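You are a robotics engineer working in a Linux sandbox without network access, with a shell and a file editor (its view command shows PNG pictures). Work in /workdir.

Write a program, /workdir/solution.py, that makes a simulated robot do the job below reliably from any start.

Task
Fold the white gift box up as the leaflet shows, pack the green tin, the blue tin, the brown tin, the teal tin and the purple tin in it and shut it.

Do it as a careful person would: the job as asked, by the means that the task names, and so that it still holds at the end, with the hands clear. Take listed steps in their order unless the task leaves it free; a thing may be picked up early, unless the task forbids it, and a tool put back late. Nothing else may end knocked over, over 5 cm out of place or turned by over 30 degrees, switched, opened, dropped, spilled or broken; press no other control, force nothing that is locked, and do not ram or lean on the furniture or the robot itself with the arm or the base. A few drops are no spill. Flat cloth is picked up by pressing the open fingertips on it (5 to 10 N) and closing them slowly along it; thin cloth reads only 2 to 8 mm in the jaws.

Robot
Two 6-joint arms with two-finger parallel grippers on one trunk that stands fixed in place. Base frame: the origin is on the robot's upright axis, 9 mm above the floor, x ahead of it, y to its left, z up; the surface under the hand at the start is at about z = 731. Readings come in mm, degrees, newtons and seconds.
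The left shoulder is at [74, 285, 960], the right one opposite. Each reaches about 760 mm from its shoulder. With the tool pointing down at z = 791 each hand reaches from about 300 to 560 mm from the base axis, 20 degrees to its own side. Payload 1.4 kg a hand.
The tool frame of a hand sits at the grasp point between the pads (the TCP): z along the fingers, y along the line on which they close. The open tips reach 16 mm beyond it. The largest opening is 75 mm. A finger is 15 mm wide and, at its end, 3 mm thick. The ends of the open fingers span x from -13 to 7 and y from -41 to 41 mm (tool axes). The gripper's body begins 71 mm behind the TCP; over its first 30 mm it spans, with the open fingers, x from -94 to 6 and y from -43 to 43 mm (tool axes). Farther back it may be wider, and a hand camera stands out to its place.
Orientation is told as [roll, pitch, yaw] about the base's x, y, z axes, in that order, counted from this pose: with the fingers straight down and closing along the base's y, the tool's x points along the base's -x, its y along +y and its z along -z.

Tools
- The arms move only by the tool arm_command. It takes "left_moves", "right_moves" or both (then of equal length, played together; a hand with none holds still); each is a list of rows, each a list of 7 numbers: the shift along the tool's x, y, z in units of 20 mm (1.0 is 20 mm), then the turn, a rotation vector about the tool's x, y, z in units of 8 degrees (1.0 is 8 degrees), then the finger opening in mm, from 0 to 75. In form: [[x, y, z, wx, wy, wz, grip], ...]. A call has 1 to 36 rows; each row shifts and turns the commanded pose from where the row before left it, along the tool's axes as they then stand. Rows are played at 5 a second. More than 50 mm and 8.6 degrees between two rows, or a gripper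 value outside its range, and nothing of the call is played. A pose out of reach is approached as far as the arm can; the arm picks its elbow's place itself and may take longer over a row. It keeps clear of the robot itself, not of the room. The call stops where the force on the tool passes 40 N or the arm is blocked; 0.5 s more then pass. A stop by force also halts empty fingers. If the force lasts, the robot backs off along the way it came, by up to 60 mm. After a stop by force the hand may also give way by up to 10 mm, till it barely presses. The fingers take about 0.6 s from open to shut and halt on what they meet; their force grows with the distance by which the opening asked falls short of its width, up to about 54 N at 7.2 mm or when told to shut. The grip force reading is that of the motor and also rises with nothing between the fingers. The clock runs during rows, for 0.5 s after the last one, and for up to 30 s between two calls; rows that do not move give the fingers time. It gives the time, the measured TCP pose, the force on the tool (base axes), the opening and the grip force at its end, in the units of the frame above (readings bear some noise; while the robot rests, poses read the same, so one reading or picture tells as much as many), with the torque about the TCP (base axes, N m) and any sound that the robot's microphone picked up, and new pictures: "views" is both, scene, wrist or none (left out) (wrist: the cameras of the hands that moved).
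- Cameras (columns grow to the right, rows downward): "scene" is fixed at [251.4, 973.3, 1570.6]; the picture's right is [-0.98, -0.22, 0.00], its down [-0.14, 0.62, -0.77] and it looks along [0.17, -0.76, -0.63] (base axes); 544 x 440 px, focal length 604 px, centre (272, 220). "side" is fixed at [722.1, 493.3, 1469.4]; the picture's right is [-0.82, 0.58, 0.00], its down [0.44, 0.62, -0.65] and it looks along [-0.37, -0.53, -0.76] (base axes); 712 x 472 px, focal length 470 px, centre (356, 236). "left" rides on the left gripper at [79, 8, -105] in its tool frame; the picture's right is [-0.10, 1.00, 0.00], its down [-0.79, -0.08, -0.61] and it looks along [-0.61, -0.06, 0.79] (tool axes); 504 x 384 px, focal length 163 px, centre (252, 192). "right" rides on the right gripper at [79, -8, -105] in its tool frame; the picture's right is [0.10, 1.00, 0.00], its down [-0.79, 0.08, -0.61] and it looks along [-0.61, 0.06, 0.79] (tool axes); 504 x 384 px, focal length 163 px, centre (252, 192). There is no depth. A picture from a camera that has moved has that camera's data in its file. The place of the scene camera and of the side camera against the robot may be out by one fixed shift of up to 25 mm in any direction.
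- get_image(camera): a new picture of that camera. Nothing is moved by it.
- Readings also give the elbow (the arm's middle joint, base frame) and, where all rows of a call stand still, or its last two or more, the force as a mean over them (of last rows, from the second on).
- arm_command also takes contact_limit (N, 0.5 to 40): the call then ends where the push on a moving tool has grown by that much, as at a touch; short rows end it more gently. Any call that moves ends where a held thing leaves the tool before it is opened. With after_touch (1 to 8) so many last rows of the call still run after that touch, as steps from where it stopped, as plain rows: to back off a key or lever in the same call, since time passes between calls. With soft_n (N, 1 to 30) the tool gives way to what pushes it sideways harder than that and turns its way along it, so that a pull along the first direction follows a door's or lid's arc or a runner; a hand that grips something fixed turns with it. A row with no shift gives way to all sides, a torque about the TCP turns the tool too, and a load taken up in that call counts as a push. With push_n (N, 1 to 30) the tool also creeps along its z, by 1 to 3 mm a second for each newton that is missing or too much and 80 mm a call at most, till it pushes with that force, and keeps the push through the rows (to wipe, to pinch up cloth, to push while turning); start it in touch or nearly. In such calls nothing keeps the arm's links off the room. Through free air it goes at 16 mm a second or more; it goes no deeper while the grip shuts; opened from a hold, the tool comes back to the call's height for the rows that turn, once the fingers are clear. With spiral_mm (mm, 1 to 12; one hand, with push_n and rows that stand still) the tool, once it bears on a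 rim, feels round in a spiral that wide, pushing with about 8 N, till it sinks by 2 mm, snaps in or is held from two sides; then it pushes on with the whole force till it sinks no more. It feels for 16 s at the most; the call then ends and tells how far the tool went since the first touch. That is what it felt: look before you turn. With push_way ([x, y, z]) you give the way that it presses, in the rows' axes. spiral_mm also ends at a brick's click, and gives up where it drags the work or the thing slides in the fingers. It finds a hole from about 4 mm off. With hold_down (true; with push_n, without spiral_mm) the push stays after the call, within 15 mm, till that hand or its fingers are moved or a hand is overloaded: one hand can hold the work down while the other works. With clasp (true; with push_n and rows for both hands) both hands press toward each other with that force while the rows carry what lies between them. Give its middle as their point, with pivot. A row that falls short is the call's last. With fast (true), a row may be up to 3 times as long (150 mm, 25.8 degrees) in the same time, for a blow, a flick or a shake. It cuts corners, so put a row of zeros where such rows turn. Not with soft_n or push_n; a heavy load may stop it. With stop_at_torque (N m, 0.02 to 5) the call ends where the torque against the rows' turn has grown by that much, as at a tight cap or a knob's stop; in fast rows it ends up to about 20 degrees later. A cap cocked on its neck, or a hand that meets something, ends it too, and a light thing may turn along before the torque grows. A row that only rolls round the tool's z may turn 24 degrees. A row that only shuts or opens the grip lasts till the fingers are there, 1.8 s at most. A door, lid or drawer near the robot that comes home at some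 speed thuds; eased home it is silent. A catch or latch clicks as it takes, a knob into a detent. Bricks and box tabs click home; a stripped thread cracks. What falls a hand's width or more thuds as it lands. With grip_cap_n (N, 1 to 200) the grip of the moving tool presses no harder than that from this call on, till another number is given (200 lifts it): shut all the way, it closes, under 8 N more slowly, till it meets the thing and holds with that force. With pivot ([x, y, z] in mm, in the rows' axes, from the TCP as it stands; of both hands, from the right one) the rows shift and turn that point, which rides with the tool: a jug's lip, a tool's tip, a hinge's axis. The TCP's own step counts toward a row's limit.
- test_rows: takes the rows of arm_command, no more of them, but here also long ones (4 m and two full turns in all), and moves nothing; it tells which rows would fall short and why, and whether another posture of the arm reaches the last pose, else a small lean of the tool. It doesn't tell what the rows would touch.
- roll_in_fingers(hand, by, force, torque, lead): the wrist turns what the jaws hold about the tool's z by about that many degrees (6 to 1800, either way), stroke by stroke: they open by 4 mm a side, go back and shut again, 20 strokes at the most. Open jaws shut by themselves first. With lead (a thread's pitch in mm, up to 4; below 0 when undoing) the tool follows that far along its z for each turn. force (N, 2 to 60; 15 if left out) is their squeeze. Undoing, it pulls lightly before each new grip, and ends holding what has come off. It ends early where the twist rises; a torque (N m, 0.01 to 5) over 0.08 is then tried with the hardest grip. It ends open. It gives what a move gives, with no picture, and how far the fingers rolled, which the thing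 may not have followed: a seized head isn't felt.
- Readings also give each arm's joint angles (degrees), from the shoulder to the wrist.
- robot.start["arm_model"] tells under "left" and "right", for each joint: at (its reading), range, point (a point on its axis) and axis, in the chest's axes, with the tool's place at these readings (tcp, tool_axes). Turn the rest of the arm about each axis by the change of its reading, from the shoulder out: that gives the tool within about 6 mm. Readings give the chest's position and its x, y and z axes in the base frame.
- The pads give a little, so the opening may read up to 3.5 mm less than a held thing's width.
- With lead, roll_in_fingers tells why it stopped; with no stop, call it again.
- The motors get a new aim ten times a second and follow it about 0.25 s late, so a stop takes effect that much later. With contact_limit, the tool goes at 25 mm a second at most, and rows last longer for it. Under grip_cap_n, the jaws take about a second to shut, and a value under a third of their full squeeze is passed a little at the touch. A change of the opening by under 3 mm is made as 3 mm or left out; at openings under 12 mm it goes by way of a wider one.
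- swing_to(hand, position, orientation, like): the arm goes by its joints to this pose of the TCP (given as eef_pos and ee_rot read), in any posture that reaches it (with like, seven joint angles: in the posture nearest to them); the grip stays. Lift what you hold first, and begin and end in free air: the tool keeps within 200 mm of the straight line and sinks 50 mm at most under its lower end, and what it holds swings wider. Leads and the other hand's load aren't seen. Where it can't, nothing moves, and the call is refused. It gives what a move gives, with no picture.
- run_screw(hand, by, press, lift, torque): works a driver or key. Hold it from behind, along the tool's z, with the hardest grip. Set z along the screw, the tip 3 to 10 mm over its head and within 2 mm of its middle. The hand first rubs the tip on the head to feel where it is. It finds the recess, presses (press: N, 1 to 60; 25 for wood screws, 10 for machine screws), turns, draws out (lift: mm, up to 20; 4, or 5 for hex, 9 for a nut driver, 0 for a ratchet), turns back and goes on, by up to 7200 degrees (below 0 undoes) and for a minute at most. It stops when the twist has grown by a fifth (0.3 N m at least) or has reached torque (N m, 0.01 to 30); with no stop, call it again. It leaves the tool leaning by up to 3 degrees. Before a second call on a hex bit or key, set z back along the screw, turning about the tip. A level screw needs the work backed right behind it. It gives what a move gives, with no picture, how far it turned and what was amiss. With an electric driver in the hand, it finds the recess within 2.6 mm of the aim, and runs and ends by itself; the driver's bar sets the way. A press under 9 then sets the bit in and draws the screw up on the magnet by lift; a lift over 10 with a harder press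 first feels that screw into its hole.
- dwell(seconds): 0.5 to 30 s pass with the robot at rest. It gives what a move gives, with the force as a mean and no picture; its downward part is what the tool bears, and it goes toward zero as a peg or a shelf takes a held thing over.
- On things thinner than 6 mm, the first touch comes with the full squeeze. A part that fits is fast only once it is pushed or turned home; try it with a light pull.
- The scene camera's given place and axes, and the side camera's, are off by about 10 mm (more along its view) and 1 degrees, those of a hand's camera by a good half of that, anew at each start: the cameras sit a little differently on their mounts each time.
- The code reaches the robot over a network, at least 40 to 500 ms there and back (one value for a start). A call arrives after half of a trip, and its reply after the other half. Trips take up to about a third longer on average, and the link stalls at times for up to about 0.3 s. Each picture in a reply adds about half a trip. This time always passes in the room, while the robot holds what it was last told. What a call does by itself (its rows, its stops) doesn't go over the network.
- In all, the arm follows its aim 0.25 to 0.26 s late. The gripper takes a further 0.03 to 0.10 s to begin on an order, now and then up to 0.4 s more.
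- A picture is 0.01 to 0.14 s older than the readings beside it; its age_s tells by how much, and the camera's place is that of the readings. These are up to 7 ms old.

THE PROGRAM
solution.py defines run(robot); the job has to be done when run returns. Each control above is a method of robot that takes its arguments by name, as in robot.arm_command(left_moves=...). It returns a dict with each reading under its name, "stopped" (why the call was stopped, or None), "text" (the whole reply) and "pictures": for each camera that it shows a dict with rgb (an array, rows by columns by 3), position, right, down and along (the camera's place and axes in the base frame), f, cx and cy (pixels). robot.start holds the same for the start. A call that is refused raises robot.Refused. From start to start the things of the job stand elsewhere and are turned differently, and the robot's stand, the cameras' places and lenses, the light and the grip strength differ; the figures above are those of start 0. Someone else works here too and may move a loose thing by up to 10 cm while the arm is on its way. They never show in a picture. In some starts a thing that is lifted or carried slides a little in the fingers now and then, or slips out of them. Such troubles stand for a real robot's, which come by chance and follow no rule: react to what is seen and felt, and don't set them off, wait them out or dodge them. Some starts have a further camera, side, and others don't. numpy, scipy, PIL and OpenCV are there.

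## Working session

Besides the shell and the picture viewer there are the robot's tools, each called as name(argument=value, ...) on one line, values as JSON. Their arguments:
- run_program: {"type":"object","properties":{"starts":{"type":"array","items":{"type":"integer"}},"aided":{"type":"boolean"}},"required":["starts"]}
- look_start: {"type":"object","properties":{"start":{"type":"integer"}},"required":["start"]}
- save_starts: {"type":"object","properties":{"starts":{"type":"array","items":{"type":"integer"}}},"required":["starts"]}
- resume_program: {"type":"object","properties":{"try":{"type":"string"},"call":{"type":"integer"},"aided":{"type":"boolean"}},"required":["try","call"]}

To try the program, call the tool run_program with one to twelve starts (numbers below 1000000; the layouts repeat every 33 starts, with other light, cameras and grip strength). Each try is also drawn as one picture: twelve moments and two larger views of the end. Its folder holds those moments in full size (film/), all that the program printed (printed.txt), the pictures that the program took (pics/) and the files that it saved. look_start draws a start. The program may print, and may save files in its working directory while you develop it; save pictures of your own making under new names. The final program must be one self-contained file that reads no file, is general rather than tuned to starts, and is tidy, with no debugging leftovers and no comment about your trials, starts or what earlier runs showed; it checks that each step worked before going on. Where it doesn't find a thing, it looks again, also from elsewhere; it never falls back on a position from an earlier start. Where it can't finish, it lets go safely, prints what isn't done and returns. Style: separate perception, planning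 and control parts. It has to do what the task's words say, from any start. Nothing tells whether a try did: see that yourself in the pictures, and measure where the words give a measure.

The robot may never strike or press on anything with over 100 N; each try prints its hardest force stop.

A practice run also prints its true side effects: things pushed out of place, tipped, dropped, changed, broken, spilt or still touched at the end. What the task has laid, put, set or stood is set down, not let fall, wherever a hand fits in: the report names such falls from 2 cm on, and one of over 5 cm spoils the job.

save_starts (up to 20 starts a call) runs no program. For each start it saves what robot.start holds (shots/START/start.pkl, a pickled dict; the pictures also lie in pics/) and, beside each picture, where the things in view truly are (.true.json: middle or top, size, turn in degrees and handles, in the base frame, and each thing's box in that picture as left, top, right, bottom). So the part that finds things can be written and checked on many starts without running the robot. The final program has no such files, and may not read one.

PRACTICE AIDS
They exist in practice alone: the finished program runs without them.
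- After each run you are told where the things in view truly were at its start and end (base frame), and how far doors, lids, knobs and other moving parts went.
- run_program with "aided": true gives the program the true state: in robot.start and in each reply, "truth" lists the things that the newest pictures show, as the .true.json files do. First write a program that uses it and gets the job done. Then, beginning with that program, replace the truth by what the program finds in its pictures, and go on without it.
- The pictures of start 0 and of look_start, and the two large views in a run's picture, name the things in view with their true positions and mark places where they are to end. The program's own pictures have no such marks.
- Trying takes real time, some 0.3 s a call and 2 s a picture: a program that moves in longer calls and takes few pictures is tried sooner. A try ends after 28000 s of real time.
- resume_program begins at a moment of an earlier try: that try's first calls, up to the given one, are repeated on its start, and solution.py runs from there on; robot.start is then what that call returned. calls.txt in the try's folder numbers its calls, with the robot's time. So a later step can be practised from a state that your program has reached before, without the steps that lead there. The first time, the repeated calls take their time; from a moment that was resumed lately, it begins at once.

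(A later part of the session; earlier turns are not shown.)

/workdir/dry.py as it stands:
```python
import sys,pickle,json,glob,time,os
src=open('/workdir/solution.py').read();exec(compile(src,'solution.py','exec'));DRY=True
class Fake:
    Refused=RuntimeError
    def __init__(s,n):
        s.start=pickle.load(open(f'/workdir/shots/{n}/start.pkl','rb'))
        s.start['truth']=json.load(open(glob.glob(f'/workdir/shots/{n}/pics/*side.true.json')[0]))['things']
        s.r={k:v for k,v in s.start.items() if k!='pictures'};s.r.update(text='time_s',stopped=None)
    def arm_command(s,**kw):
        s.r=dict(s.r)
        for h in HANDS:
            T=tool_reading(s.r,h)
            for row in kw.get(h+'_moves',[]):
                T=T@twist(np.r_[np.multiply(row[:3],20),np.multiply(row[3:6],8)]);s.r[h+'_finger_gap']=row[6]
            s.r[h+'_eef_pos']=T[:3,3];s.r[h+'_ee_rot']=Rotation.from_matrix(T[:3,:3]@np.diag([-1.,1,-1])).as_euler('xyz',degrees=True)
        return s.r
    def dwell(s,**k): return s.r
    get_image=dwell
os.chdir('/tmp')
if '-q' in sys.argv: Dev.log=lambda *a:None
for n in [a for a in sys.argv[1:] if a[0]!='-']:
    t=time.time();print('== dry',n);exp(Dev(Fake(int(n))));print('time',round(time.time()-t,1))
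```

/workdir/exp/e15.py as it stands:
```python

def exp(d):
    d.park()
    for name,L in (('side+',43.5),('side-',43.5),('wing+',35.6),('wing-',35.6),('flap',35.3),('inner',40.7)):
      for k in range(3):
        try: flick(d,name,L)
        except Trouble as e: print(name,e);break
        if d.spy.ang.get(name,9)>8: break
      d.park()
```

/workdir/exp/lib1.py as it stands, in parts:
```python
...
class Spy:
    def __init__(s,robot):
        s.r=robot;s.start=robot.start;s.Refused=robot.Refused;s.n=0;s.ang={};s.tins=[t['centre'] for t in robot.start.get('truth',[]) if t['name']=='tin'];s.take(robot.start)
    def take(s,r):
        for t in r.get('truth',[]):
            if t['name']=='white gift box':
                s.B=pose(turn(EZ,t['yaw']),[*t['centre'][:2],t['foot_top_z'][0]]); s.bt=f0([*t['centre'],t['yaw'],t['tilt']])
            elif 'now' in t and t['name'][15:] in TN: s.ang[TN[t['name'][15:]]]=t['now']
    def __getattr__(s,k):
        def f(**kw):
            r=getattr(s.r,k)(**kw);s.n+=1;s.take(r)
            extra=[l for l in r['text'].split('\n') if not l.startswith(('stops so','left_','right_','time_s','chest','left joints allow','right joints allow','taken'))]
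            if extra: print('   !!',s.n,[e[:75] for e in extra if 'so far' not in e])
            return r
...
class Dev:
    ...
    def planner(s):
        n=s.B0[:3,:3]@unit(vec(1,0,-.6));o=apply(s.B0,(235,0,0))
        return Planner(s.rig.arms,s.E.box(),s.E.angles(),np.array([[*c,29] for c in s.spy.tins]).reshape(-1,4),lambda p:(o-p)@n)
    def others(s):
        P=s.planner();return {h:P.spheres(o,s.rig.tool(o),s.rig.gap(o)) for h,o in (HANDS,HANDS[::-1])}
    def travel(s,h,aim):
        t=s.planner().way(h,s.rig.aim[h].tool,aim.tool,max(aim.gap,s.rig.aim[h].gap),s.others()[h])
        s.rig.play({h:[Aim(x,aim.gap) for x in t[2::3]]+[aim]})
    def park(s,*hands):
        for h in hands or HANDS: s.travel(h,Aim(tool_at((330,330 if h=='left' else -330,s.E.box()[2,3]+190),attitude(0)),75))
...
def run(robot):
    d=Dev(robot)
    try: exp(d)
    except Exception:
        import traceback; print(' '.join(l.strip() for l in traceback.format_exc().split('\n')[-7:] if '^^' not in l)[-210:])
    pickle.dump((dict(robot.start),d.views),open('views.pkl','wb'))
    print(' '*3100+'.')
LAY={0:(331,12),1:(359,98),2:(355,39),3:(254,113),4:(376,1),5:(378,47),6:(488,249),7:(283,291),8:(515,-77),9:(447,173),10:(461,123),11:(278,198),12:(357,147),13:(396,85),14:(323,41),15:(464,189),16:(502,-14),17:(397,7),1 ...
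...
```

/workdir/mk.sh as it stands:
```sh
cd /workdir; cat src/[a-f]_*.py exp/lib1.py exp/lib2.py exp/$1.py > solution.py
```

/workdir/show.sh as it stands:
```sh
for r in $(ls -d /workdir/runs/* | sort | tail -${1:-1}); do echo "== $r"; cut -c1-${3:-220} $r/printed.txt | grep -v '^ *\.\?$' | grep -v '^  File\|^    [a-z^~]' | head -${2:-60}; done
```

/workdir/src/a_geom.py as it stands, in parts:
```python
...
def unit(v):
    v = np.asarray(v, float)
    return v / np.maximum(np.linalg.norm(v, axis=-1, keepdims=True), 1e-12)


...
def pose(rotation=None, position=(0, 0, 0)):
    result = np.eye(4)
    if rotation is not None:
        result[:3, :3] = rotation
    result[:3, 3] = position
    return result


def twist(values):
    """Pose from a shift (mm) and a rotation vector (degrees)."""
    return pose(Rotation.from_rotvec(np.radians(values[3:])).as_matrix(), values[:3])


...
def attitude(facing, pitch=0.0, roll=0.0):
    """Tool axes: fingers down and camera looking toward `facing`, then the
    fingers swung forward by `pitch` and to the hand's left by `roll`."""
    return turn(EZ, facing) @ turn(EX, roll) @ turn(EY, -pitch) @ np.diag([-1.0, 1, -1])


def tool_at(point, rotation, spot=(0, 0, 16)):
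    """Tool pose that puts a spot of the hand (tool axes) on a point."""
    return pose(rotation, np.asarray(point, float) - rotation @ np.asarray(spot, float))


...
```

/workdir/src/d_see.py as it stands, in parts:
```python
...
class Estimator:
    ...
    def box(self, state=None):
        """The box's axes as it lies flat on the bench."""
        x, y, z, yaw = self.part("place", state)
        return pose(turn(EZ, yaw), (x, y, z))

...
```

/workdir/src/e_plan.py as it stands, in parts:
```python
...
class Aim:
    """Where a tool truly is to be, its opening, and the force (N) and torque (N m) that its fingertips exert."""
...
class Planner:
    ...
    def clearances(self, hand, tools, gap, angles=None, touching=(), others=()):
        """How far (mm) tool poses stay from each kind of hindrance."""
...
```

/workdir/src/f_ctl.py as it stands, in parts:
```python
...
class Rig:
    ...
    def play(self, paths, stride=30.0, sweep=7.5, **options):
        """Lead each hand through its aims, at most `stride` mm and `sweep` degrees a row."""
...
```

```bash
cd /workdir && ./show.sh 2
```

```text
== /workdir/runs/029_start2
5 flick | l aim[108 31 16] at[99.9 28.4 17.4] F[-1 -0 21] M[-10 26 1] g41.2/0 [351 39 744 -1 0] 
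7 off | l aim[109 31 59] at[110.1 32.2 57.8] F[1 -0 -0] M[-3 -6 0] g54.0/0 [351 39 744 -1 0] 
   !! 10 ['stopped in row 11 (left hand): the force on the tool passed its limit at 40']
10 flick | l aim[103 33 9] at[103.1 32.8 9.4] F[0 0 0] M[2 -9 0] g46.2/0 [347 39 744 -1 0] 
12 off | l aim[108 33 59] at[107.7 30.8 51.1] F[1 0 -2] M[4 -2 -4] g54.2/0 [353 37 744 -1 0] 
15 flick | l aim[108 31 16] at[98.9 24.6 13.3] F[-2 -0 22] M[2 48 -12] g43.4/0 [350 37 744 -2 0] 
17 off | l aim[110 31 59] at[111.9 28.7 50.7] F[2 -0 -3] M[-2 -5 3] g53.6/0 [351 37 744 -2 0] 
   !! 22 ['left hand out of reach, approached as far as the arm can: row 4 (row 4: the']
side- a pose was out of reach
   !! 27 ['stopped in row 6 (left hand): the force on the tool passed its limit at 46 ']
27 flick | l aim[61 242 11] at[61.0 241.9 11.4] F[0 0 0] M[18 5 6] g54.8/0 [354 39 744 -2 0] 
29 off | l aim[68 222 57] at[73.4 217.3 48.4] F[8 1 -8] M[-1 -9 0] g45.8/0 [370 24 744 -6 0] 
   !! 32 ['stopped in row 14 (left hand): the force on the tool passed its limit at 43']
32 flick | l aim[95 196 15] at[95.1 195.6 15.1] F[0 0 0] M[-2 -0 2] g35.2/0 [370 23 744 -5 0] 
34 off | l aim[103 201 56] at[95.8 200.8 42.2] F[3 1 -8] M[-2 -7 4] g46.0/0 [371 24 744 -5 0] 
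37 flick | l aim[101 203 13] at[92.1 201.9 9.4] F[-0 -0 20] M[-5 20 2] g34.8/0 [369 24 744 -5 0] 
39 off | l aim[104 203 56] at[97.3 202.9 43.2] F[3 1 -8] M[-4 -9 3] g45.8/0 [369 24 744 -4 0] 
44 flick | l aim[-101 231 13] at[-100.0 232.0 16.8] F[2 1 27] M[-1 -29 7] g34.6/0 [369 24 744 -4 0] 
46 off | l aim[-98 232 56] at[-101.1 233.6 51.2] F[-1 -0 0] M[-4 -7 3] g45.6/0 [367 24 744 -4 0] 
49 flick | l aim[-101 231 13] at[-99.8 231.3 16.1] F[2 1 26] M[2 -33 4] g34.4/0 [367 24 744 -4 0] 
51 off | l aim[-100 232 56] at[-102.1 233.6 53.4] F[-1 0 1] M[0 -4 2] g45.6/0 [366 25 744 -3 0] 
54 flick | l aim[-101 261 13] at[-97.9 260.1 15.4] F[1 0 25] M[-1 -25 2] g33.2/0 [366 25 744 -3 0] 
56 off | l aim[-98 262 56] at[-101.8 263.4 53.9] F[-2 -0 -0] M[2 0 -2] g46.2/0 [365 25 744 -2 0] 
61 flick | l aim[-1 336 13] at[-8.8 333.0 15.0] F[-1 -1 23] M[-31 -8 3] g33.8/0 [365 25 744 -2 0] flap=14
63 off | l aim[-2 336 56] at[-7.1 337.3 46.1] F[-1 2 -3] M[5 -5 -1] g45.8/0 [365 27 744 -2 0] 
68 flick | r aim[-31 -162 15] at[-37.1 -160.6 20.4] F[-1 -0 23] M[42 -14 -2] g41.6/7 [366 30 744 -3 0] inner=37 rim=3
70 off | r aim[-31 -164 58] at[-31.7 -161.8 52.2] F[-0 -0 -1] M[-3 -3 -2] g51.6/0 [366 29 744 -3 0] inner=13 rim=-0
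== /workdir/runs/029_start20
5 flick | l aim[108 31 16] at[101.0 30.2 19.3] F[-1 0 21] M[-2 32 -2] g42.8/0 [360 13 748 16 0] 
7 off | l aim[111 29 59] at[108.3 31.3 57.3] F[1 -0 0] M[3 -7 2] g53.7/0 [360 13 748 16 0] 
10 flick | l aim[108 31 16] at[102.8 29.9 19.3] F[-0 1 20] M[-0 40 -6] g41.8/0 [359 13 748 16 0] side+=4
12 off | l aim[111 30 59] at[110.8 30.8 58.2] F[0 -0 0] M[-1 -5 1] g53.7/0 [359 13 748 16 0] 
   !! 15 ['stopped in row 11 (left hand): the force on the tool passed its limit at 40']
15 flick | l aim[103 34 7] at[103.2 34.3 7.3] F[0 0 0] M[0 -2 1] g46.9/0 [357 12 748 16 0] side+=6
17 off | l aim[109 32 59] at[107.5 28.7 53.5] F[1 -1 -3] M[-7 -4 4] g53.7/0 [361 12 748 16 0] side+=4
22 flick | l aim[-108 1 16] at[-101.8 -4.6 20.3] F[-0 1 23] M[2 -25 9] g41.5/0 [363 12 748 16 0] side-=2
24 off | l aim[-110 1 59] at[-107.4 -2.7 54.8] F[0 -1 2] M[-2 3 3] g53.4/0 [362 13 748 16 0] 
27 flick | l aim[-108 1 16] at[-103.5 -5.4 20.7] F[-1 1 22] M[-1 -47 3] g44.5/4 [364 13 748 16 0] side-=44
29 off | l aim[-110 2 59] at[-108.3 -2.0 55.1] F[0 -1 1] M[-7 1 0] g53.4/0 [364 13 748 16 0] side-=17
34 flick | l aim[101 203 13] at[95.9 197.1 10.5] F[-3 -1 25] M[-3 36 -4] g34.3/0 [363 12 748 17 0] wing+=6
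36 off | l aim[98 204 57] at[99.7 197.7 50.9] F[2 -0 -2] M[-2 -3 1] g46.2/0 [366 15 748 16 0] 
39 flick | l aim[101 203 13] at[95.6 197.1 11.6] F[-3 -1 25] M[-5 49 1] g35.4/2 [365 13 748 16 0] wing+=43
41 off | l aim[100 205 56] at[104.5 204.1 49.3] F[5 1 -5] M[-1 -12 4] g45.6/0 [367 15 748 16 0] wing+=17
wing- no hand can get there
48 flick | l aim[29 336 13] at[29.5 324.3 14.9] F[-1 -3 25] M[-43 -21 6] g32.6/0 [367 15 748 16 0] 
50 off | l aim[31 332 56] at[33.7 329.3 47.8] F[-0 1 -4] M[4 -11 1] g46.2/0 [366 20 748 16 0] 
53 flick | l aim[29 336 13] at[27.4 324.6 15.1] F[-1 -3 26] M[-43 -24 7] g33.3/0 [366 20 748 16 0] 
55 off | l aim[32 332 56] at[34.3 329.3 46.2] F[-0 1 -4] M[4 -8 -2] g45.2/0 [365 23 748 16 0] 
58 flick | l aim[29 336 13] at[27.7 324.1 14.5] F[-1 -2 25] M[-46 -29 5] g33.0/0 [365 23 748 16 0] 
60 off | l aim[33 331 56] at[33.9 330.3 46.3] F[-0 2 -5] M[5 -10 1] g45.9/0 [364 27 748 17 0] 
65 flick | r aim[-31 -162 15] at[-31.9 -159.4 15.8] F[-1 -1 20] M[31 6 12] g42.2/8 [364 29 748 17 0] rim=6 inner=35
67 off | r aim[-32 -167 58] at[-30.2 -164.9 59.2] F[0 0 1] M[-4 0 2] g51.3/0 [364 29 748 17 0] rim=-0 inner=12
```

```bash
cd /workdir && python3 - <<'E'
s=open('exp/lib1.py').read()
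s=s.replace("r=getattr(s.r,k)(**kw);s.n+=1;s.take(r)","r=getattr(s.r,k)(**kw);s.n+=1;s.take(r);s.calls.append((k,kw,{a:b for a,b in r.items() if a!='pictures'}))").replace("s.n=0;s.ang={}","s.n=0;s.calls=[];s.ang={}")
s=s.replace("    print(' '*3100+'.')","    pickle.dump((dict(d.spy.start),d.spy.calls),open('calls.pkl','wb'))\n    print(' '*3100+'.')")
open('exp/lib1.py','w').write(s)
open('exp/e16.py','w').write('''
def exp(d):
    d.park();rng=np.random.default_rng(0)
    for h,s in (('left',1),('right',-1)):
      for k in range(14):
        while 1:
            T=tool_at((rng.uniform(250,520),s*rng.uniform(-30,350),d.E.box()[2,3]+rng.uniform(70,130)),attitude(-s*rng.uniform(-20,110),rng.uniform(-20,40),rng.uniform(-45,45)))
            Ts=np.array([pose(None,v)@T for v in np.r_[np.eye(3),-np.eye(3)]*35])
            if min(np.min(v) for v in d.planner().clearances(h,Ts,40,others=d.others()[h]).values())>3: break
        d.travel(h,Aim(T,40))
        for j in range(5):
            v=unit(rng.normal(size=3))*rng.choice([8,30]) if j>1 else (0,0,30-60*j)
            d.rig.play({h:[Aim(pose(None,v)@T@twist(np.r_[0,0,0,rng.normal(size=3)*2*(j>2)]),40),Aim(T,40)]},stride=rng.choice([6,12,30]))
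            if j==1: d.rig.reply=d.rig.robot.dwell(seconds=1)
      d.park(h)
''')
E
./mk.sh e16; python3 dry.py -q 2 7 | tail -30
```

```text
== dry 2
time 1.3
== dry 7
time 1.4
```

run_program(starts=[2,8], aided=true)

```text
start 2: the program ran to its end; ended at 376 s after 200 calls; force stops 0; side effects: none; picture: runs/030_start2/film.png
truly, at the start (base frame, mm): white gift box middle [355.0, 39.0, 744.0], turned -1.0 degrees; tin middle [436.0, -219.0, 756.0], turned 89.0 degrees; white gift box inside top [355.0, 41.0, 746.0], turned -1.0 degrees; tin middle [262.0, -205.0, 756.0], turned -22.0 degrees; tin middle [545.0, -143.0, 756.0], turned -175.0 degrees; tin middle [643.0, -70.0, 756.0], turned 123.0 degrees; tin middle [559.0, -45.0, 756.0], turned 105.0 degrees; white gift box inner wall middle [353.0, -128.0, 744.0], turned to 0.0 degrees (shut 90.0, open 0.0); white gift box wall top middle [353.0, -104.0, 744.0], turned to 0.0 degrees (shut 90.0, open 0.0); white gift box front wall middle [353.0, -79.0, 744.0], turned to -0.0 degrees (shut 90.0, open 0.0); white gift box left side middle [242.0, 41.0, 744.0], turned to 0.0 degrees (shut 90.0, open 0.0); white gift box left front ear middle [240.0, -79.0, 744.0], turned to -0.0 degrees (shut 90.0, open 0.0); white gift box left back ear middle [244.0, 159.0, 744.0], turned to 0.0 degrees (shut 90.0, open 0.0); driftwood stick middle [407.0, -373.0, 751.0], turned -88.0 degrees; driftwood stick middle [287.0, -383.0, 751.0], turned -93.0 degrees; white gift box right front ear middle [466.0, -83.0, 744.0], turned to -0.0 degrees (shut 90.0, open 0.0)
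truly, at the end (base frame, mm): white gift box middle [355.0, 39.0, 744.0], turned -1.0 degrees; tin middle [436.0, -219.0, 756.0], turned 89.0 degrees; white gift box inside top [355.0, 41.0, 746.0], turned -1.0 degrees; tin middle [262.0, -205.0, 756.0], turned -22.0 degrees; tin middle [545.0, -143.0, 756.0], turned -175.0 degrees; tin middle [643.0, -70.0, 756.0], turned 123.0 degrees; tin middle [559.0, -45.0, 756.0], turned 105.0 degrees; driftwood stick middle [287.0, -383.0, 751.0], turned -93.0 degrees; driftwood stick middle [347.0, -398.0, 751.0], turned -92.0 degrees; white gift box lid flap middle [360.0, 379.0, 744.0], turned to 0.0 degrees (shut 90.0, open 0.0); white gift box lid middle [359.0, 271.0, 744.0], turned to 0.0 degrees (shut 90.0, open 0.0); driftwood stick middle [407.0, -373.0, 751.0], turned -88.0 degrees; white gift box left lid wing middle [255.0, 275.0, 744.0], turned to 0.0 degrees (shut 90.0, open 0.0); white gift box right lid wing middle [462.0, 272.0, 744.0], turned to 0.0 degrees (shut 90.0, open 0.0); driftwood stick middle [467.0, -409.0, 751.0], turned -96.0 degrees; white gift box back wall middle [357.0, 158.0, 744.0], turned to -0.0 degrees (shut 90.0, open 0.0)
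truly, parts that move: white gift box inner wall turns from 90 (shut) to 0 (open) degrees: 0 at the start, 0 to 0 on the way, 0 at the end; white gift box wall top turns from 90 (shut) to 0 (open) degrees: 0 at the start, 0 to 0 on the way, 0 at the end; white gift box front wall turns from 90 (shut) to 0 (open) degrees: -0 at the start, -0 to -0 on the way, -0 at the end; white gift box left side turns from 90 (shut) to 0 (open) degrees: 0 at the start, 0 to 0 on the way, 0 at the end; white gift box left front ear turns from 90 (shut) to 0 (open) degrees: -0 at the start, -0 to -0 on the way, -0 at the end; white gift box left back ear turns from 90 (shut) to 0 (open) degrees: 0 at the start, 0 to 0 on the way, 0 at the end; white gift box right front ear turns from 90 (shut) to 0 (open) degrees: -0 at the start, -0 to -0 on the way, -0 at the end; white gift box lid flap turns from 90 (shut) to 0 (open) degrees: 0 at the start, 0 to 0 on the way, 0 at the end
                                                                                                                                                                                                                                                                                                                                                                                                                                                                                                                                                                                                                                                                                                                                                                                                                                                                                                                                                                                                                                                                                                                                                                                                                                                                                                                                                                                                                                                                              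                                                                                                                                                                                                                                                                                                                                                                                                                                                                                                                                                                                                                                                                                                                                                                                                                                                                                                                                                                                                                                                                                                                    .

start 8: the program ran to its end; ended at 391 s after 200 calls; force stops 0; side effects: none; picture: runs/030_start8/film.png
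truly, at the start (base frame, mm): white gift box middle [515.0, -77.0, 735.0], turned -19.0 degrees; tin middle [321.0, -196.0, 747.0], turned 57.0 degrees; white gift box inside top [515.0, -75.0, 737.0], turned -19.0 degrees; tin middle [435.0, -387.0, 747.0], turned 164.0 degrees; tin middle [563.0, -368.0, 747.0], turned -37.0 degrees; tin middle [713.0, -382.0, 747.0], turned 149.0 degrees; tin middle [772.0, -270.0, 747.0], turned 76.0 degrees; white gift box left side middle [407.0, -41.0, 735.0], turned to 0.0 degrees (shut 90.0, open 0.0); white gift box left back ear middle [445.0, 71.0, 735.0], turned to 0.0 degrees (shut 90.0, open 0.0); white gift box left front ear middle [369.0, -155.0, 735.0], turned to 0.0 degrees (shut 90.0, open 0.0); white gift box left lid wing middle [491.0, 178.0, 735.0], turned to 0.0 degrees (shut 90.0, open 0.0); white gift box back wall middle [552.0, 35.0, 735.0], turned to -0.0 degrees (shut 90.0, open 0.0); white gift box front wall middle [477.0, -189.0, 735.0], turned to -0.0 degrees (shut 90.0, open 0.0); white gift box wall top middle [469.0, -212.0, 735.0], turned to 0.0 degrees (shut 90.0, open 0.0); white gift box inner wall middle [461.0, -236.0, 735.0], turned to 0.0 degrees (shut 90.0, open 0.0); driftwood stick middle [370.0, -518.0, 742.0], turned -100.0 degrees
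truly, at the end (base frame, mm): white gift box middle [515.0, -77.0, 735.0], turned -19.0 degrees; tin middle [321.0, -196.0, 747.0], turned 57.0 degrees; white gift box inside top [515.0, -75.0, 737.0], turned -19.0 degrees; tin middle [435.0, -387.0, 747.0], turned 164.0 degrees; tin middle [563.0, -368.0, 747.0], turned -37.0 degrees; tin middle [713.0, -382.0, 747.0], turned 149.0 degrees; tin middle [772.0, -270.0, 747.0], turned 76.0 degrees; white gift box inner wall middle [461.0, -236.0, 735.0], turned to 0.0 degrees (shut 90.0, open 0.0); driftwood stick middle [370.0, -518.0, 742.0], turned -100.0 degrees; white gift box left front ear middle [369.0, -155.0, 735.0], turned to 0.0 degrees (shut 90.0, open 0.0); white gift box wall top middle [469.0, -212.0, 735.0], turned to 0.0 degrees (shut 90.0, open 0.0); drag knob middle [464.0, 472.0, 743.0], turned -97.0 degrees; white gift box front wall middle [477.0, -189.0, 735.0], turned to -0.0 degrees (shut 90.0, open 0.0); driftwood stick middle [427.0, -540.0, 742.0], turned -99.0 degrees; white gift box left lid wing middle [491.0, 178.0, 735.0], turned to 0.0 degrees (shut 90.0, open 0.0); driftwood stick middle [490.0, -523.0, 742.0], turned -95.0 degrees
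truly, parts that move: white gift box left side turns from 90 (shut) to 0 (open) degrees: 0 at the start, 0 to 0 on the way, 0 at the end; white gift box left back ear turns from 90 (shut) to 0 (open) degrees: 0 at the start, 0 to 0 on the way, 0 at the end; white gift box left front ear turns from 90 (shut) to 0 (open) degrees: 0 at the start, 0 to 0 on the way, 0 at the end; white gift box left lid wing turns from 90 (shut) to 0 (open) degrees: 0 at the start, 0 to 0 on the way, 0 at the end; white gift box back wall turns from 90 (shut) to 0 (open) degrees: -0 at the start, -0 to -0 on the way, -0 at the end; white gift box front wall turns from 90 (shut) to 0 (open) degrees: -0 at the start, -0 to -0 on the way, -0 at the end; white gift box wall top turns from 90 (shut) to 0 (open) degrees: 0 at the start, 0 to 0 on the way, 0 at the end; white gift box inner wall turns from 90 (shut) to 0 (open) degrees: 0 at the start, 0 to 0 on the way, 0 at the end
                                                                                                                                                                                                                                                                                                                                                                                                                                                                                                                                                                                                                                                                                                                                                                                                                                                                                                                                                                                                                                                                                                                                                                                                                                                                                                                                                                                                                                                                                   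                                                                                                                                                                                                                                                                                                                                                                                                                                                                                                                                                                                                                                                                                                                                                                                                                                                                                                                                                                                                                                                                                                               .
```

```bash
cd /workdir; ls; wc -l src/*.py exp/*.py; cat src/a_geom.py src/b_arm.py src/c_box.py
```

```text
data
dev.py
dry.py
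exp
last.sh
mk.sh
mont.py
pics
runs
shots
show.sh
solution.py
src
start0
v
   93 src/a_geom.py
  144 src/b_arm.py
   65 src/c_box.py
  365 src/d_see.py
  203 src/e_plan.py
  107 src/f_ctl.py
   15 exp/e1.py
   20 exp/e10.py
   26 exp/e11.py
   42 exp/e12.py
    5 exp/e13.py
   15 exp/e14.py
    9 exp/e15.py
   15 exp/e16.py
   25 exp/e2.py
   14 exp/e3.py
   30 exp/e4.py
   20 exp/e5.py
   29 exp/e6.py
   25 exp/e7.py
   24 exp/e8.py
    7 exp/e9.py
   57 exp/lib0.py
  108 exp/lib1.py
   79 exp/lib2.py
    6 exp/tail.py
 1548 total
from types import SimpleNamespace

import cv2
import numpy as np
from scipy.spatial.transform import Rotation

HANDS = ("left", "right")
EX, EY, EZ = np.eye(3)


# ---------------------------------------------------------------------------
# Geometry
# ---------------------------------------------------------------------------

def vec(*values):
    return np.array(values, float)


def unit(v):
    v = np.asarray(v, float)
    return v / np.maximum(np.linalg.norm(v, axis=-1, keepdims=True), 1e-12)


def turn(axis, degrees):
    """Rotation matrix about an axis."""
    return Rotation.from_rotvec(unit(axis) * np.radians(degrees)).as_matrix()


def pose(rotation=None, position=(0, 0, 0)):
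    result = np.eye(4)
    if rotation is not None:
        result[:3, :3] = rotation
    result[:3, 3] = position
    return result


def twist(values):
    """Pose from a shift (mm) and a rotation vector (degrees)."""
    return pose(Rotation.from_rotvec(np.radians(values[3:])).as_matrix(), values[:3])


def inverse(frame):
    return pose(frame[:3, :3].T, -frame[:3, :3].T @ frame[:3, 3])


def apply(frame, points):
    return np.asarray(points, float) @ frame[:3, :3].T + frame[:3, 3]


def about(point, axis, degrees):
    """Rigid motion that turns about an axis through a point."""
    rotation = turn(axis, degrees)
    return pose(rotation, np.asarray(point, float) - rotation @ point)


def rotation_between(a, b):
    """Rotation vector (degrees, in a's axes) from pose a to pose b."""
    return np.degrees(Rotation.from_matrix(a[:3, :3].T @ b[:3, :3]).as_rotvec())


def blend(a, b, share):
    rotation = a[:3, :3] @ Rotation.from_rotvec(np.radians(rotation_between(a, b)) * share).as_matrix()
    return pose(rotation, a[:3, 3] + share * (b[:3, 3] - a[:3, 3]))


def heading(degrees):
    return vec(np.cos(np.radians(degrees)), np.sin(np.radians(degrees)), 0)


def azimuth(v):
    return float(np.degrees(np.arctan2(v[1], v[0])))


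def wrap(degrees):
    return (degrees + 180) % 360 - 180


def attitude(facing, pitch=0.0, roll=0.0):
    """Tool axes: fingers down and camera looking toward `facing`, then the
    fingers swung forward by `pitch` and to the hand's left by `roll`."""
    return turn(EZ, facing) @ turn(EX, roll) @ turn(EY, -pitch) @ np.diag([-1.0, 1, -1])


def tool_at(point, rotation, spot=(0, 0, 16)):
    """Tool pose that puts a spot of the hand (tool axes) on a point."""
    return pose(rotation, np.asarray(point, float) - rotation @ np.asarray(spot, float))


def steps_between(a, b, millimetres, degrees):
    """How many steps of at most that size lead from one pose to the other."""
    return int(max(1, np.ceil(np.linalg.norm(b[:3, 3] - a[:3, 3]) / millimetres),
                   np.ceil(np.linalg.norm(rotation_between(a, b)) / degrees)))


# ---------------------------------------------------------------------------
# Robot model
# ---------------------------------------------------------------------------

FINGER_END = 17.7
OPEN = 75.0


def finger_spot(side, gap, x=0.0, z=FINGER_END):
    """A point on the pad of the finger on the tool's +y (1) or -y (-1) side."""
    return vec(x, side * gap / 2, z)


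class ArmModel:
    """Closed-form kinematics and a hull of spheres for one arm."""

    JOINTS = [0, 1, 3, 4, 5, 6]
    FINGER_HULL = np.array([
        (1, 1, 10, 5), (0, 2, 1, 7), (-1, 3, -12, 8), (-15, 3, -12, 7), (-1, 6, -27, 9),
        (-16, 6, -27, 9), (-30, 5, -27, 8), (-3, 9, -44, 12), (-24, 9, -44, 12), (-46, 8, -44, 11),
        (-4, 11, -60, 14), (-30, 11, -60, 14), (-55, 11, -58, 13), (-76, 10, -58, 12)], float)
    BODY_HULL = np.array(
        [(x, y, -76, 19) for x in (-12, -45, -78) for y in (-30, 0, 30)]
        + [(-44, 0, z, 32) for z in (-100, -125, -150, -175)] + [(-82, 0, -98, 18)], float)

    def __init__(self, name, start):
        model = start["arm_model"][name]
        at = np.array(model["at"])[self.JOINTS]
        points = np.array(model["point"])[self.JOINTS] + start["chest position"]
        axes = np.array(model["axis"])[self.JOINTS]
        tool = pose(Rotation.from_matrix(np.array(model["tool_axes"]).T).as_matrix(),
                    np.add(model["tcp"], start["chest position"]))
        self.limits = np.array(model["range"])[self.JOINTS]
        self.mirror = np.sign(axes[0, 2])
        self.base = vec(*points[0, :2], points[1, 2])
        out = heading(self.mirror * at[0])
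        forearm = points[3] - points[2]
        wrist = points[5] + axes[5] * ((points[4] - points[5]) @ axes[5])
        self.shoulder = (points[1] - self.base) @ out
        self.upper = np.linalg.norm(points[2] - points[1])
        self.fore = np.linalg.norm(forearm)
        self.crank = at[1] + at[2] - np.degrees(np.arctan2(forearm @ out, forearm[2]))
        self.link = np.linalg.norm(wrist - points[3])
        self.wrist = apply(inverse(tool), wrist)
        self.camera = inverse(tool_reading(start, name)) @ camera_pose(start["pictures"][name])

    @staticmethod
    def _pitched(out, degrees):
        a = np.radians(degrees)[..., None]
        return np.sin(a) * out + np.cos(a) * EZ

    def _plane(self, q1):
        a = np.radians(self.mirror * q1)
        return (np.stack([np.cos(a), np.sin(a), 0 * a], -1), np.stack([-np.sin(a), np.cos(a), 0 * a], -1))

    def chain(self, q):
        """Tool pose, and a point on and the direction of each joint's axis."""
        q = np.asarray(q, float)
        out, across = self._plane(q[..., 0])
        pitch = q[..., 1:4].sum(-1)
        shoulder = self.base + self.shoulder * out
        elbow = shoulder + self.upper * self._pitched(out, q[..., 1])
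        knuckle = elbow + self.fore * self._pitched(out, q[..., 1] + q[..., 2] - self.crank)
        along, back = self._pitched(out, pitch), self._pitched(out, pitch + 90)
        wrist = knuckle + self.link * along
        swing = np.radians(self.mirror * (q[..., 4] - 90))[..., None]
        spin = np.radians(self.mirror * q[..., 5])[..., None]
        z = np.cos(swing) * along - np.sin(swing) * across
        x = np.cos(spin) * back + np.sin(spin) * np.cross(z, back)
        tool = np.zeros(q.shape[:-1] + (4, 4))
        tool[..., :3, :3] = np.stack([x, np.cross(z, x), z], -1)
        tool[..., :3, 3] = wrist - tool[..., :3, :3] @ self.wrist
        tool[..., 3, 3] = 1
        points = np.stack([self.base + 0 * out, shoulder, elbow, knuckle, wrist, wrist], -2)
        axes = np.stack([self.mirror * EZ + 0 * out, across, across, across, self.mirror * back, self.mirror * z], -2)
        return tool, points, axes

    def solve(self, tool):
        """Joint angles for tool poses, and how far (mm or degrees) they stay within reach."""
        wrist = tool[..., :3, 3] + tool[..., :3, :3] @ self.wrist - self.base
        q1 = self.mirror * np.degrees(np.arctan2(wrist[..., 1], wrist[..., 0]))
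        out, across = self._plane(q1)
        x, z = tool[..., :3, 0], tool[..., :3, 2]
        q5 = 90 - self.mirror * np.degrees(np.arcsin(np.clip((z * across).sum(-1), -1, 1)))
        pitch = np.degrees(np.arctan2((z * out).sum(-1), z[..., 2])) % 360
        back = self._pitched(out, pitch + 90)
        q6 = self.mirror * np.degrees(np.arctan2((x * np.cross(z, back)).sum(-1), (x * back).sum(-1)))
        knuckle = wrist - self.link * self._pitched(out, pitch) - self.shoulder * out
        span = np.linalg.norm(knuckle, axis=-1)
        bend = np.arccos(np.clip((span ** 2 - self.upper ** 2 - self.fore ** 2) / (2 * self.upper * self.fore), -1, 1))
        q2 = np.degrees(np.arctan2((knuckle * out).sum(-1), knuckle[..., 2])
                        - np.arctan2(self.fore * np.sin(bend), self.upper + self.fore * np.cos(bend)))
        q3 = np.degrees(bend) + self.crank
        q = np.stack([q1, q2, q3, pitch - q2 - q3, q5, q6], -1)
        margin = np.minimum(q - self.limits[:, 0], self.limits[:, 1] - q).min(-1)
        return q, np.minimum(margin, self.upper + self.fore - span)

    def torques(self, q, point, force, torque):
        """Joint torques (N m) that make a point of the hand exert a force and a torque."""
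        _, points, axes = self.chain(q)
        return np.cross(axes, point - points) @ force / 1000 + axes @ torque

    def weight_torques(self, q):
        tool, points, axes = self.chain(q)
        masses = [(1, 1.4, (points[1] + points[2]) / 2), (2, 1.0, (points[2] + points[3]) / 2),
                  (3, 0.5, points[4] - 45 * axes[4]), (4, 1.0, apply(tool, (-42, 0, -115)))]
        total = np.zeros(6)
        for link, mass, centre in masses:
            total[:link + 1] -= np.cross(axes, centre - points)[:link + 1, 2] * mass * 0.00981
        return total

    def hand_hull(self, gap):
        """Spheres (x, y, z, radius) in tool axes: fingers, body and camera."""
        finger = self.FINGER_HULL + (0, gap / 2, 0, 0)
        lens = self.camera[:3, 3] - 12 * self.camera[:3, 2]
        rod = [(x, lens[1] / 2, lens[2], 9) for x in np.arange(-5, lens[0] - 15, 17)]
        return np.vstack([finger, finger * (1, -1, 1, 1), self.BODY_HULL, rod, [(*lens, 19)]])

    def hull(self, tool, gap):
        """Centres and radii of spheres around the hand (first) and the arm."""
        hand = self.hand_hull(gap)
        _, points, axes = self.chain(self.solve(tool)[0])
        shoulder, elbow, knuckle, wrist = (points[..., i, :] for i in (1, 2, 3, 4))
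        lift = np.cross(unit(knuckle - elbow), axes[..., 1, :])
        motor = -self.mirror * axes[..., 4, :]
        arm = [(wrist + 62 * motor, 36), ((wrist + knuckle) / 2 + 25 * motor, 34),
               (knuckle, 42), (elbow, 48), (elbow + 50 * lift, 42)]
        arm += [(knuckle + t * (elbow + 58 * lift - knuckle), 34) for t in (0.17, 0.34, 0.5, 0.67, 0.84)]
        arm += [(shoulder + t * (elbow - shoulder), 42) for t in (0.2, 0.4, 0.6, 0.8)]
        centres = np.einsum("...ij,kj->...ki", tool[..., :3, :3], hand[:, :3]) + tool[..., None, :3, 3]
        return (np.concatenate([centres, np.stack([c for c, _ in arm], -2)], -2),
                np.r_[hand[:, 3], [r for _, r in arm]])


def tool_reading(reply, name):
    rotation = Rotation.from_euler("xyz", reply[name + "_ee_rot"], degrees=True).as_matrix()
    return pose(rotation @ np.diag([-1.0, 1, -1]), reply[name + "_eef_pos"])


def camera_pose(picture):
    axes = np.column_stack([picture["right"], picture["down"], picture["along"]])
    return pose(Rotation.from_matrix(axes).as_matrix(), picture["position"])


# ---------------------------------------------------------------------------
# Box model.  Box axes: origin on the bench under the middle of the floor,
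# y from the front wall toward the lid, z up.
# ---------------------------------------------------------------------------

CARD = 3.0
HALF_WIDTH, HALF_DEPTH, WALL = 91.5, 96.5, 43.0
EAR_HINGE, LID_HINGE, FLAP_HINGE, WING_HINGE = 93.3, 139.5, 322.7, 87.7


class Panel:
    """A stiff piece of the blank. Its outline runs anticlockwise as it lies flat;
    the last edge (last corner to first) is the crease that joins it to its parent."""

    def __init__(self, parent, outline, free_edges):
        self.parent = parent
        self.outline = np.array([(x, y, CARD / 2) for x, y in outline])
        self.free_edges = free_edges
        self.hinge = (self.outline[0] + self.outline[-1]) / 2
        self.axis = unit(self.outline[0] - self.outline[-1])

    def mirrored(self, parent):
        last = len(self.outline) - 2
        return Panel(parent, [(-x, y) for x, y, _ in self.outline[::-1]], [last - i for i in self.free_edges])


def both_halves(half):
    return half + [(-x, y) for x, y in half[::-1]]


def cut_blank():
    side = Panel("floor", [(91.5, -93.3), (135, -93.3), (135, 93.3), (91.5, 93.3)], [1])
    front_ear = Panel("side+", [(95.2, -93.3), (95.2, -149.3), (123, -149.3), (133.4, -129.5), (133.4, -93.3)], [0, 1, 2, 3])
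    back_ear = Panel("side+", [(133.4, 93.3), (133.4, 124), (123.3, 144), (95.2, 144), (95.2, 93.3)], [0, 1, 2, 3])
    wing = Panel("lid", [(87.7, 145), (102, 152.5), (113, 165), (123.3, 184), (123.3, 304), (87.7, 319)], [0, 1, 2, 3, 4])
    return {
        "floor": Panel(None, both_halves([(91.5, -96.5), (91.5, 96.5)]), []),
        "side+": side, "side-": side.mirrored("floor"),
        "front ear+": front_ear, "front ear-": front_ear.mirrored("side-"),
        "back ear+": back_ear, "back ear-": back_ear.mirrored("side-"),
        "front": Panel("floor", both_halves([(-93.3, -96.5), (-93.3, -139.5)]), [0, 2]),
        "rim": Panel("front", both_halves([(-89.5, -139.5), (-89.5, -146.3)]), [0, 2]),
        "inner": Panel("rim", both_halves([(-89.5, -146.3), (-87.3, -187), (-68, -187), (-66, -190.3), (-35, -190.3),
                                           (-33, -187)]), [0, 1, 3, 5, 7, 9, 10]),
        "back": Panel("floor", both_halves([(91.5, 96.5), (91.5, 139.5)]), [0, 2]),
        "lid": Panel("back", both_halves([(87.7, 139.5), (87.7, 322.7)]), []),
        "wing+": wing, "wing-": wing.mirrored("lid"),
        "flap": Panel("lid", both_halves([(83, 322.7), (71, 358)]), [0, 1, 2]),
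    }


PANELS = cut_blank()
CREASES = [name for name in PANELS if name != "floor"]
SLOTS = [(-69, -32, -92.2, -87.8), (32, 69, -92.2, -87.8)]


def panel_frames(angles):
    """Where each panel of the flat blank has gone, given the crease angles."""
    frames = {"floor": np.eye(4)}
    for name in CREASES:
        panel = PANELS[name]
        frames[name] = frames[panel.parent] @ about(panel.hinge, panel.axis, angles.get(name, 0.0))
    return frames
```

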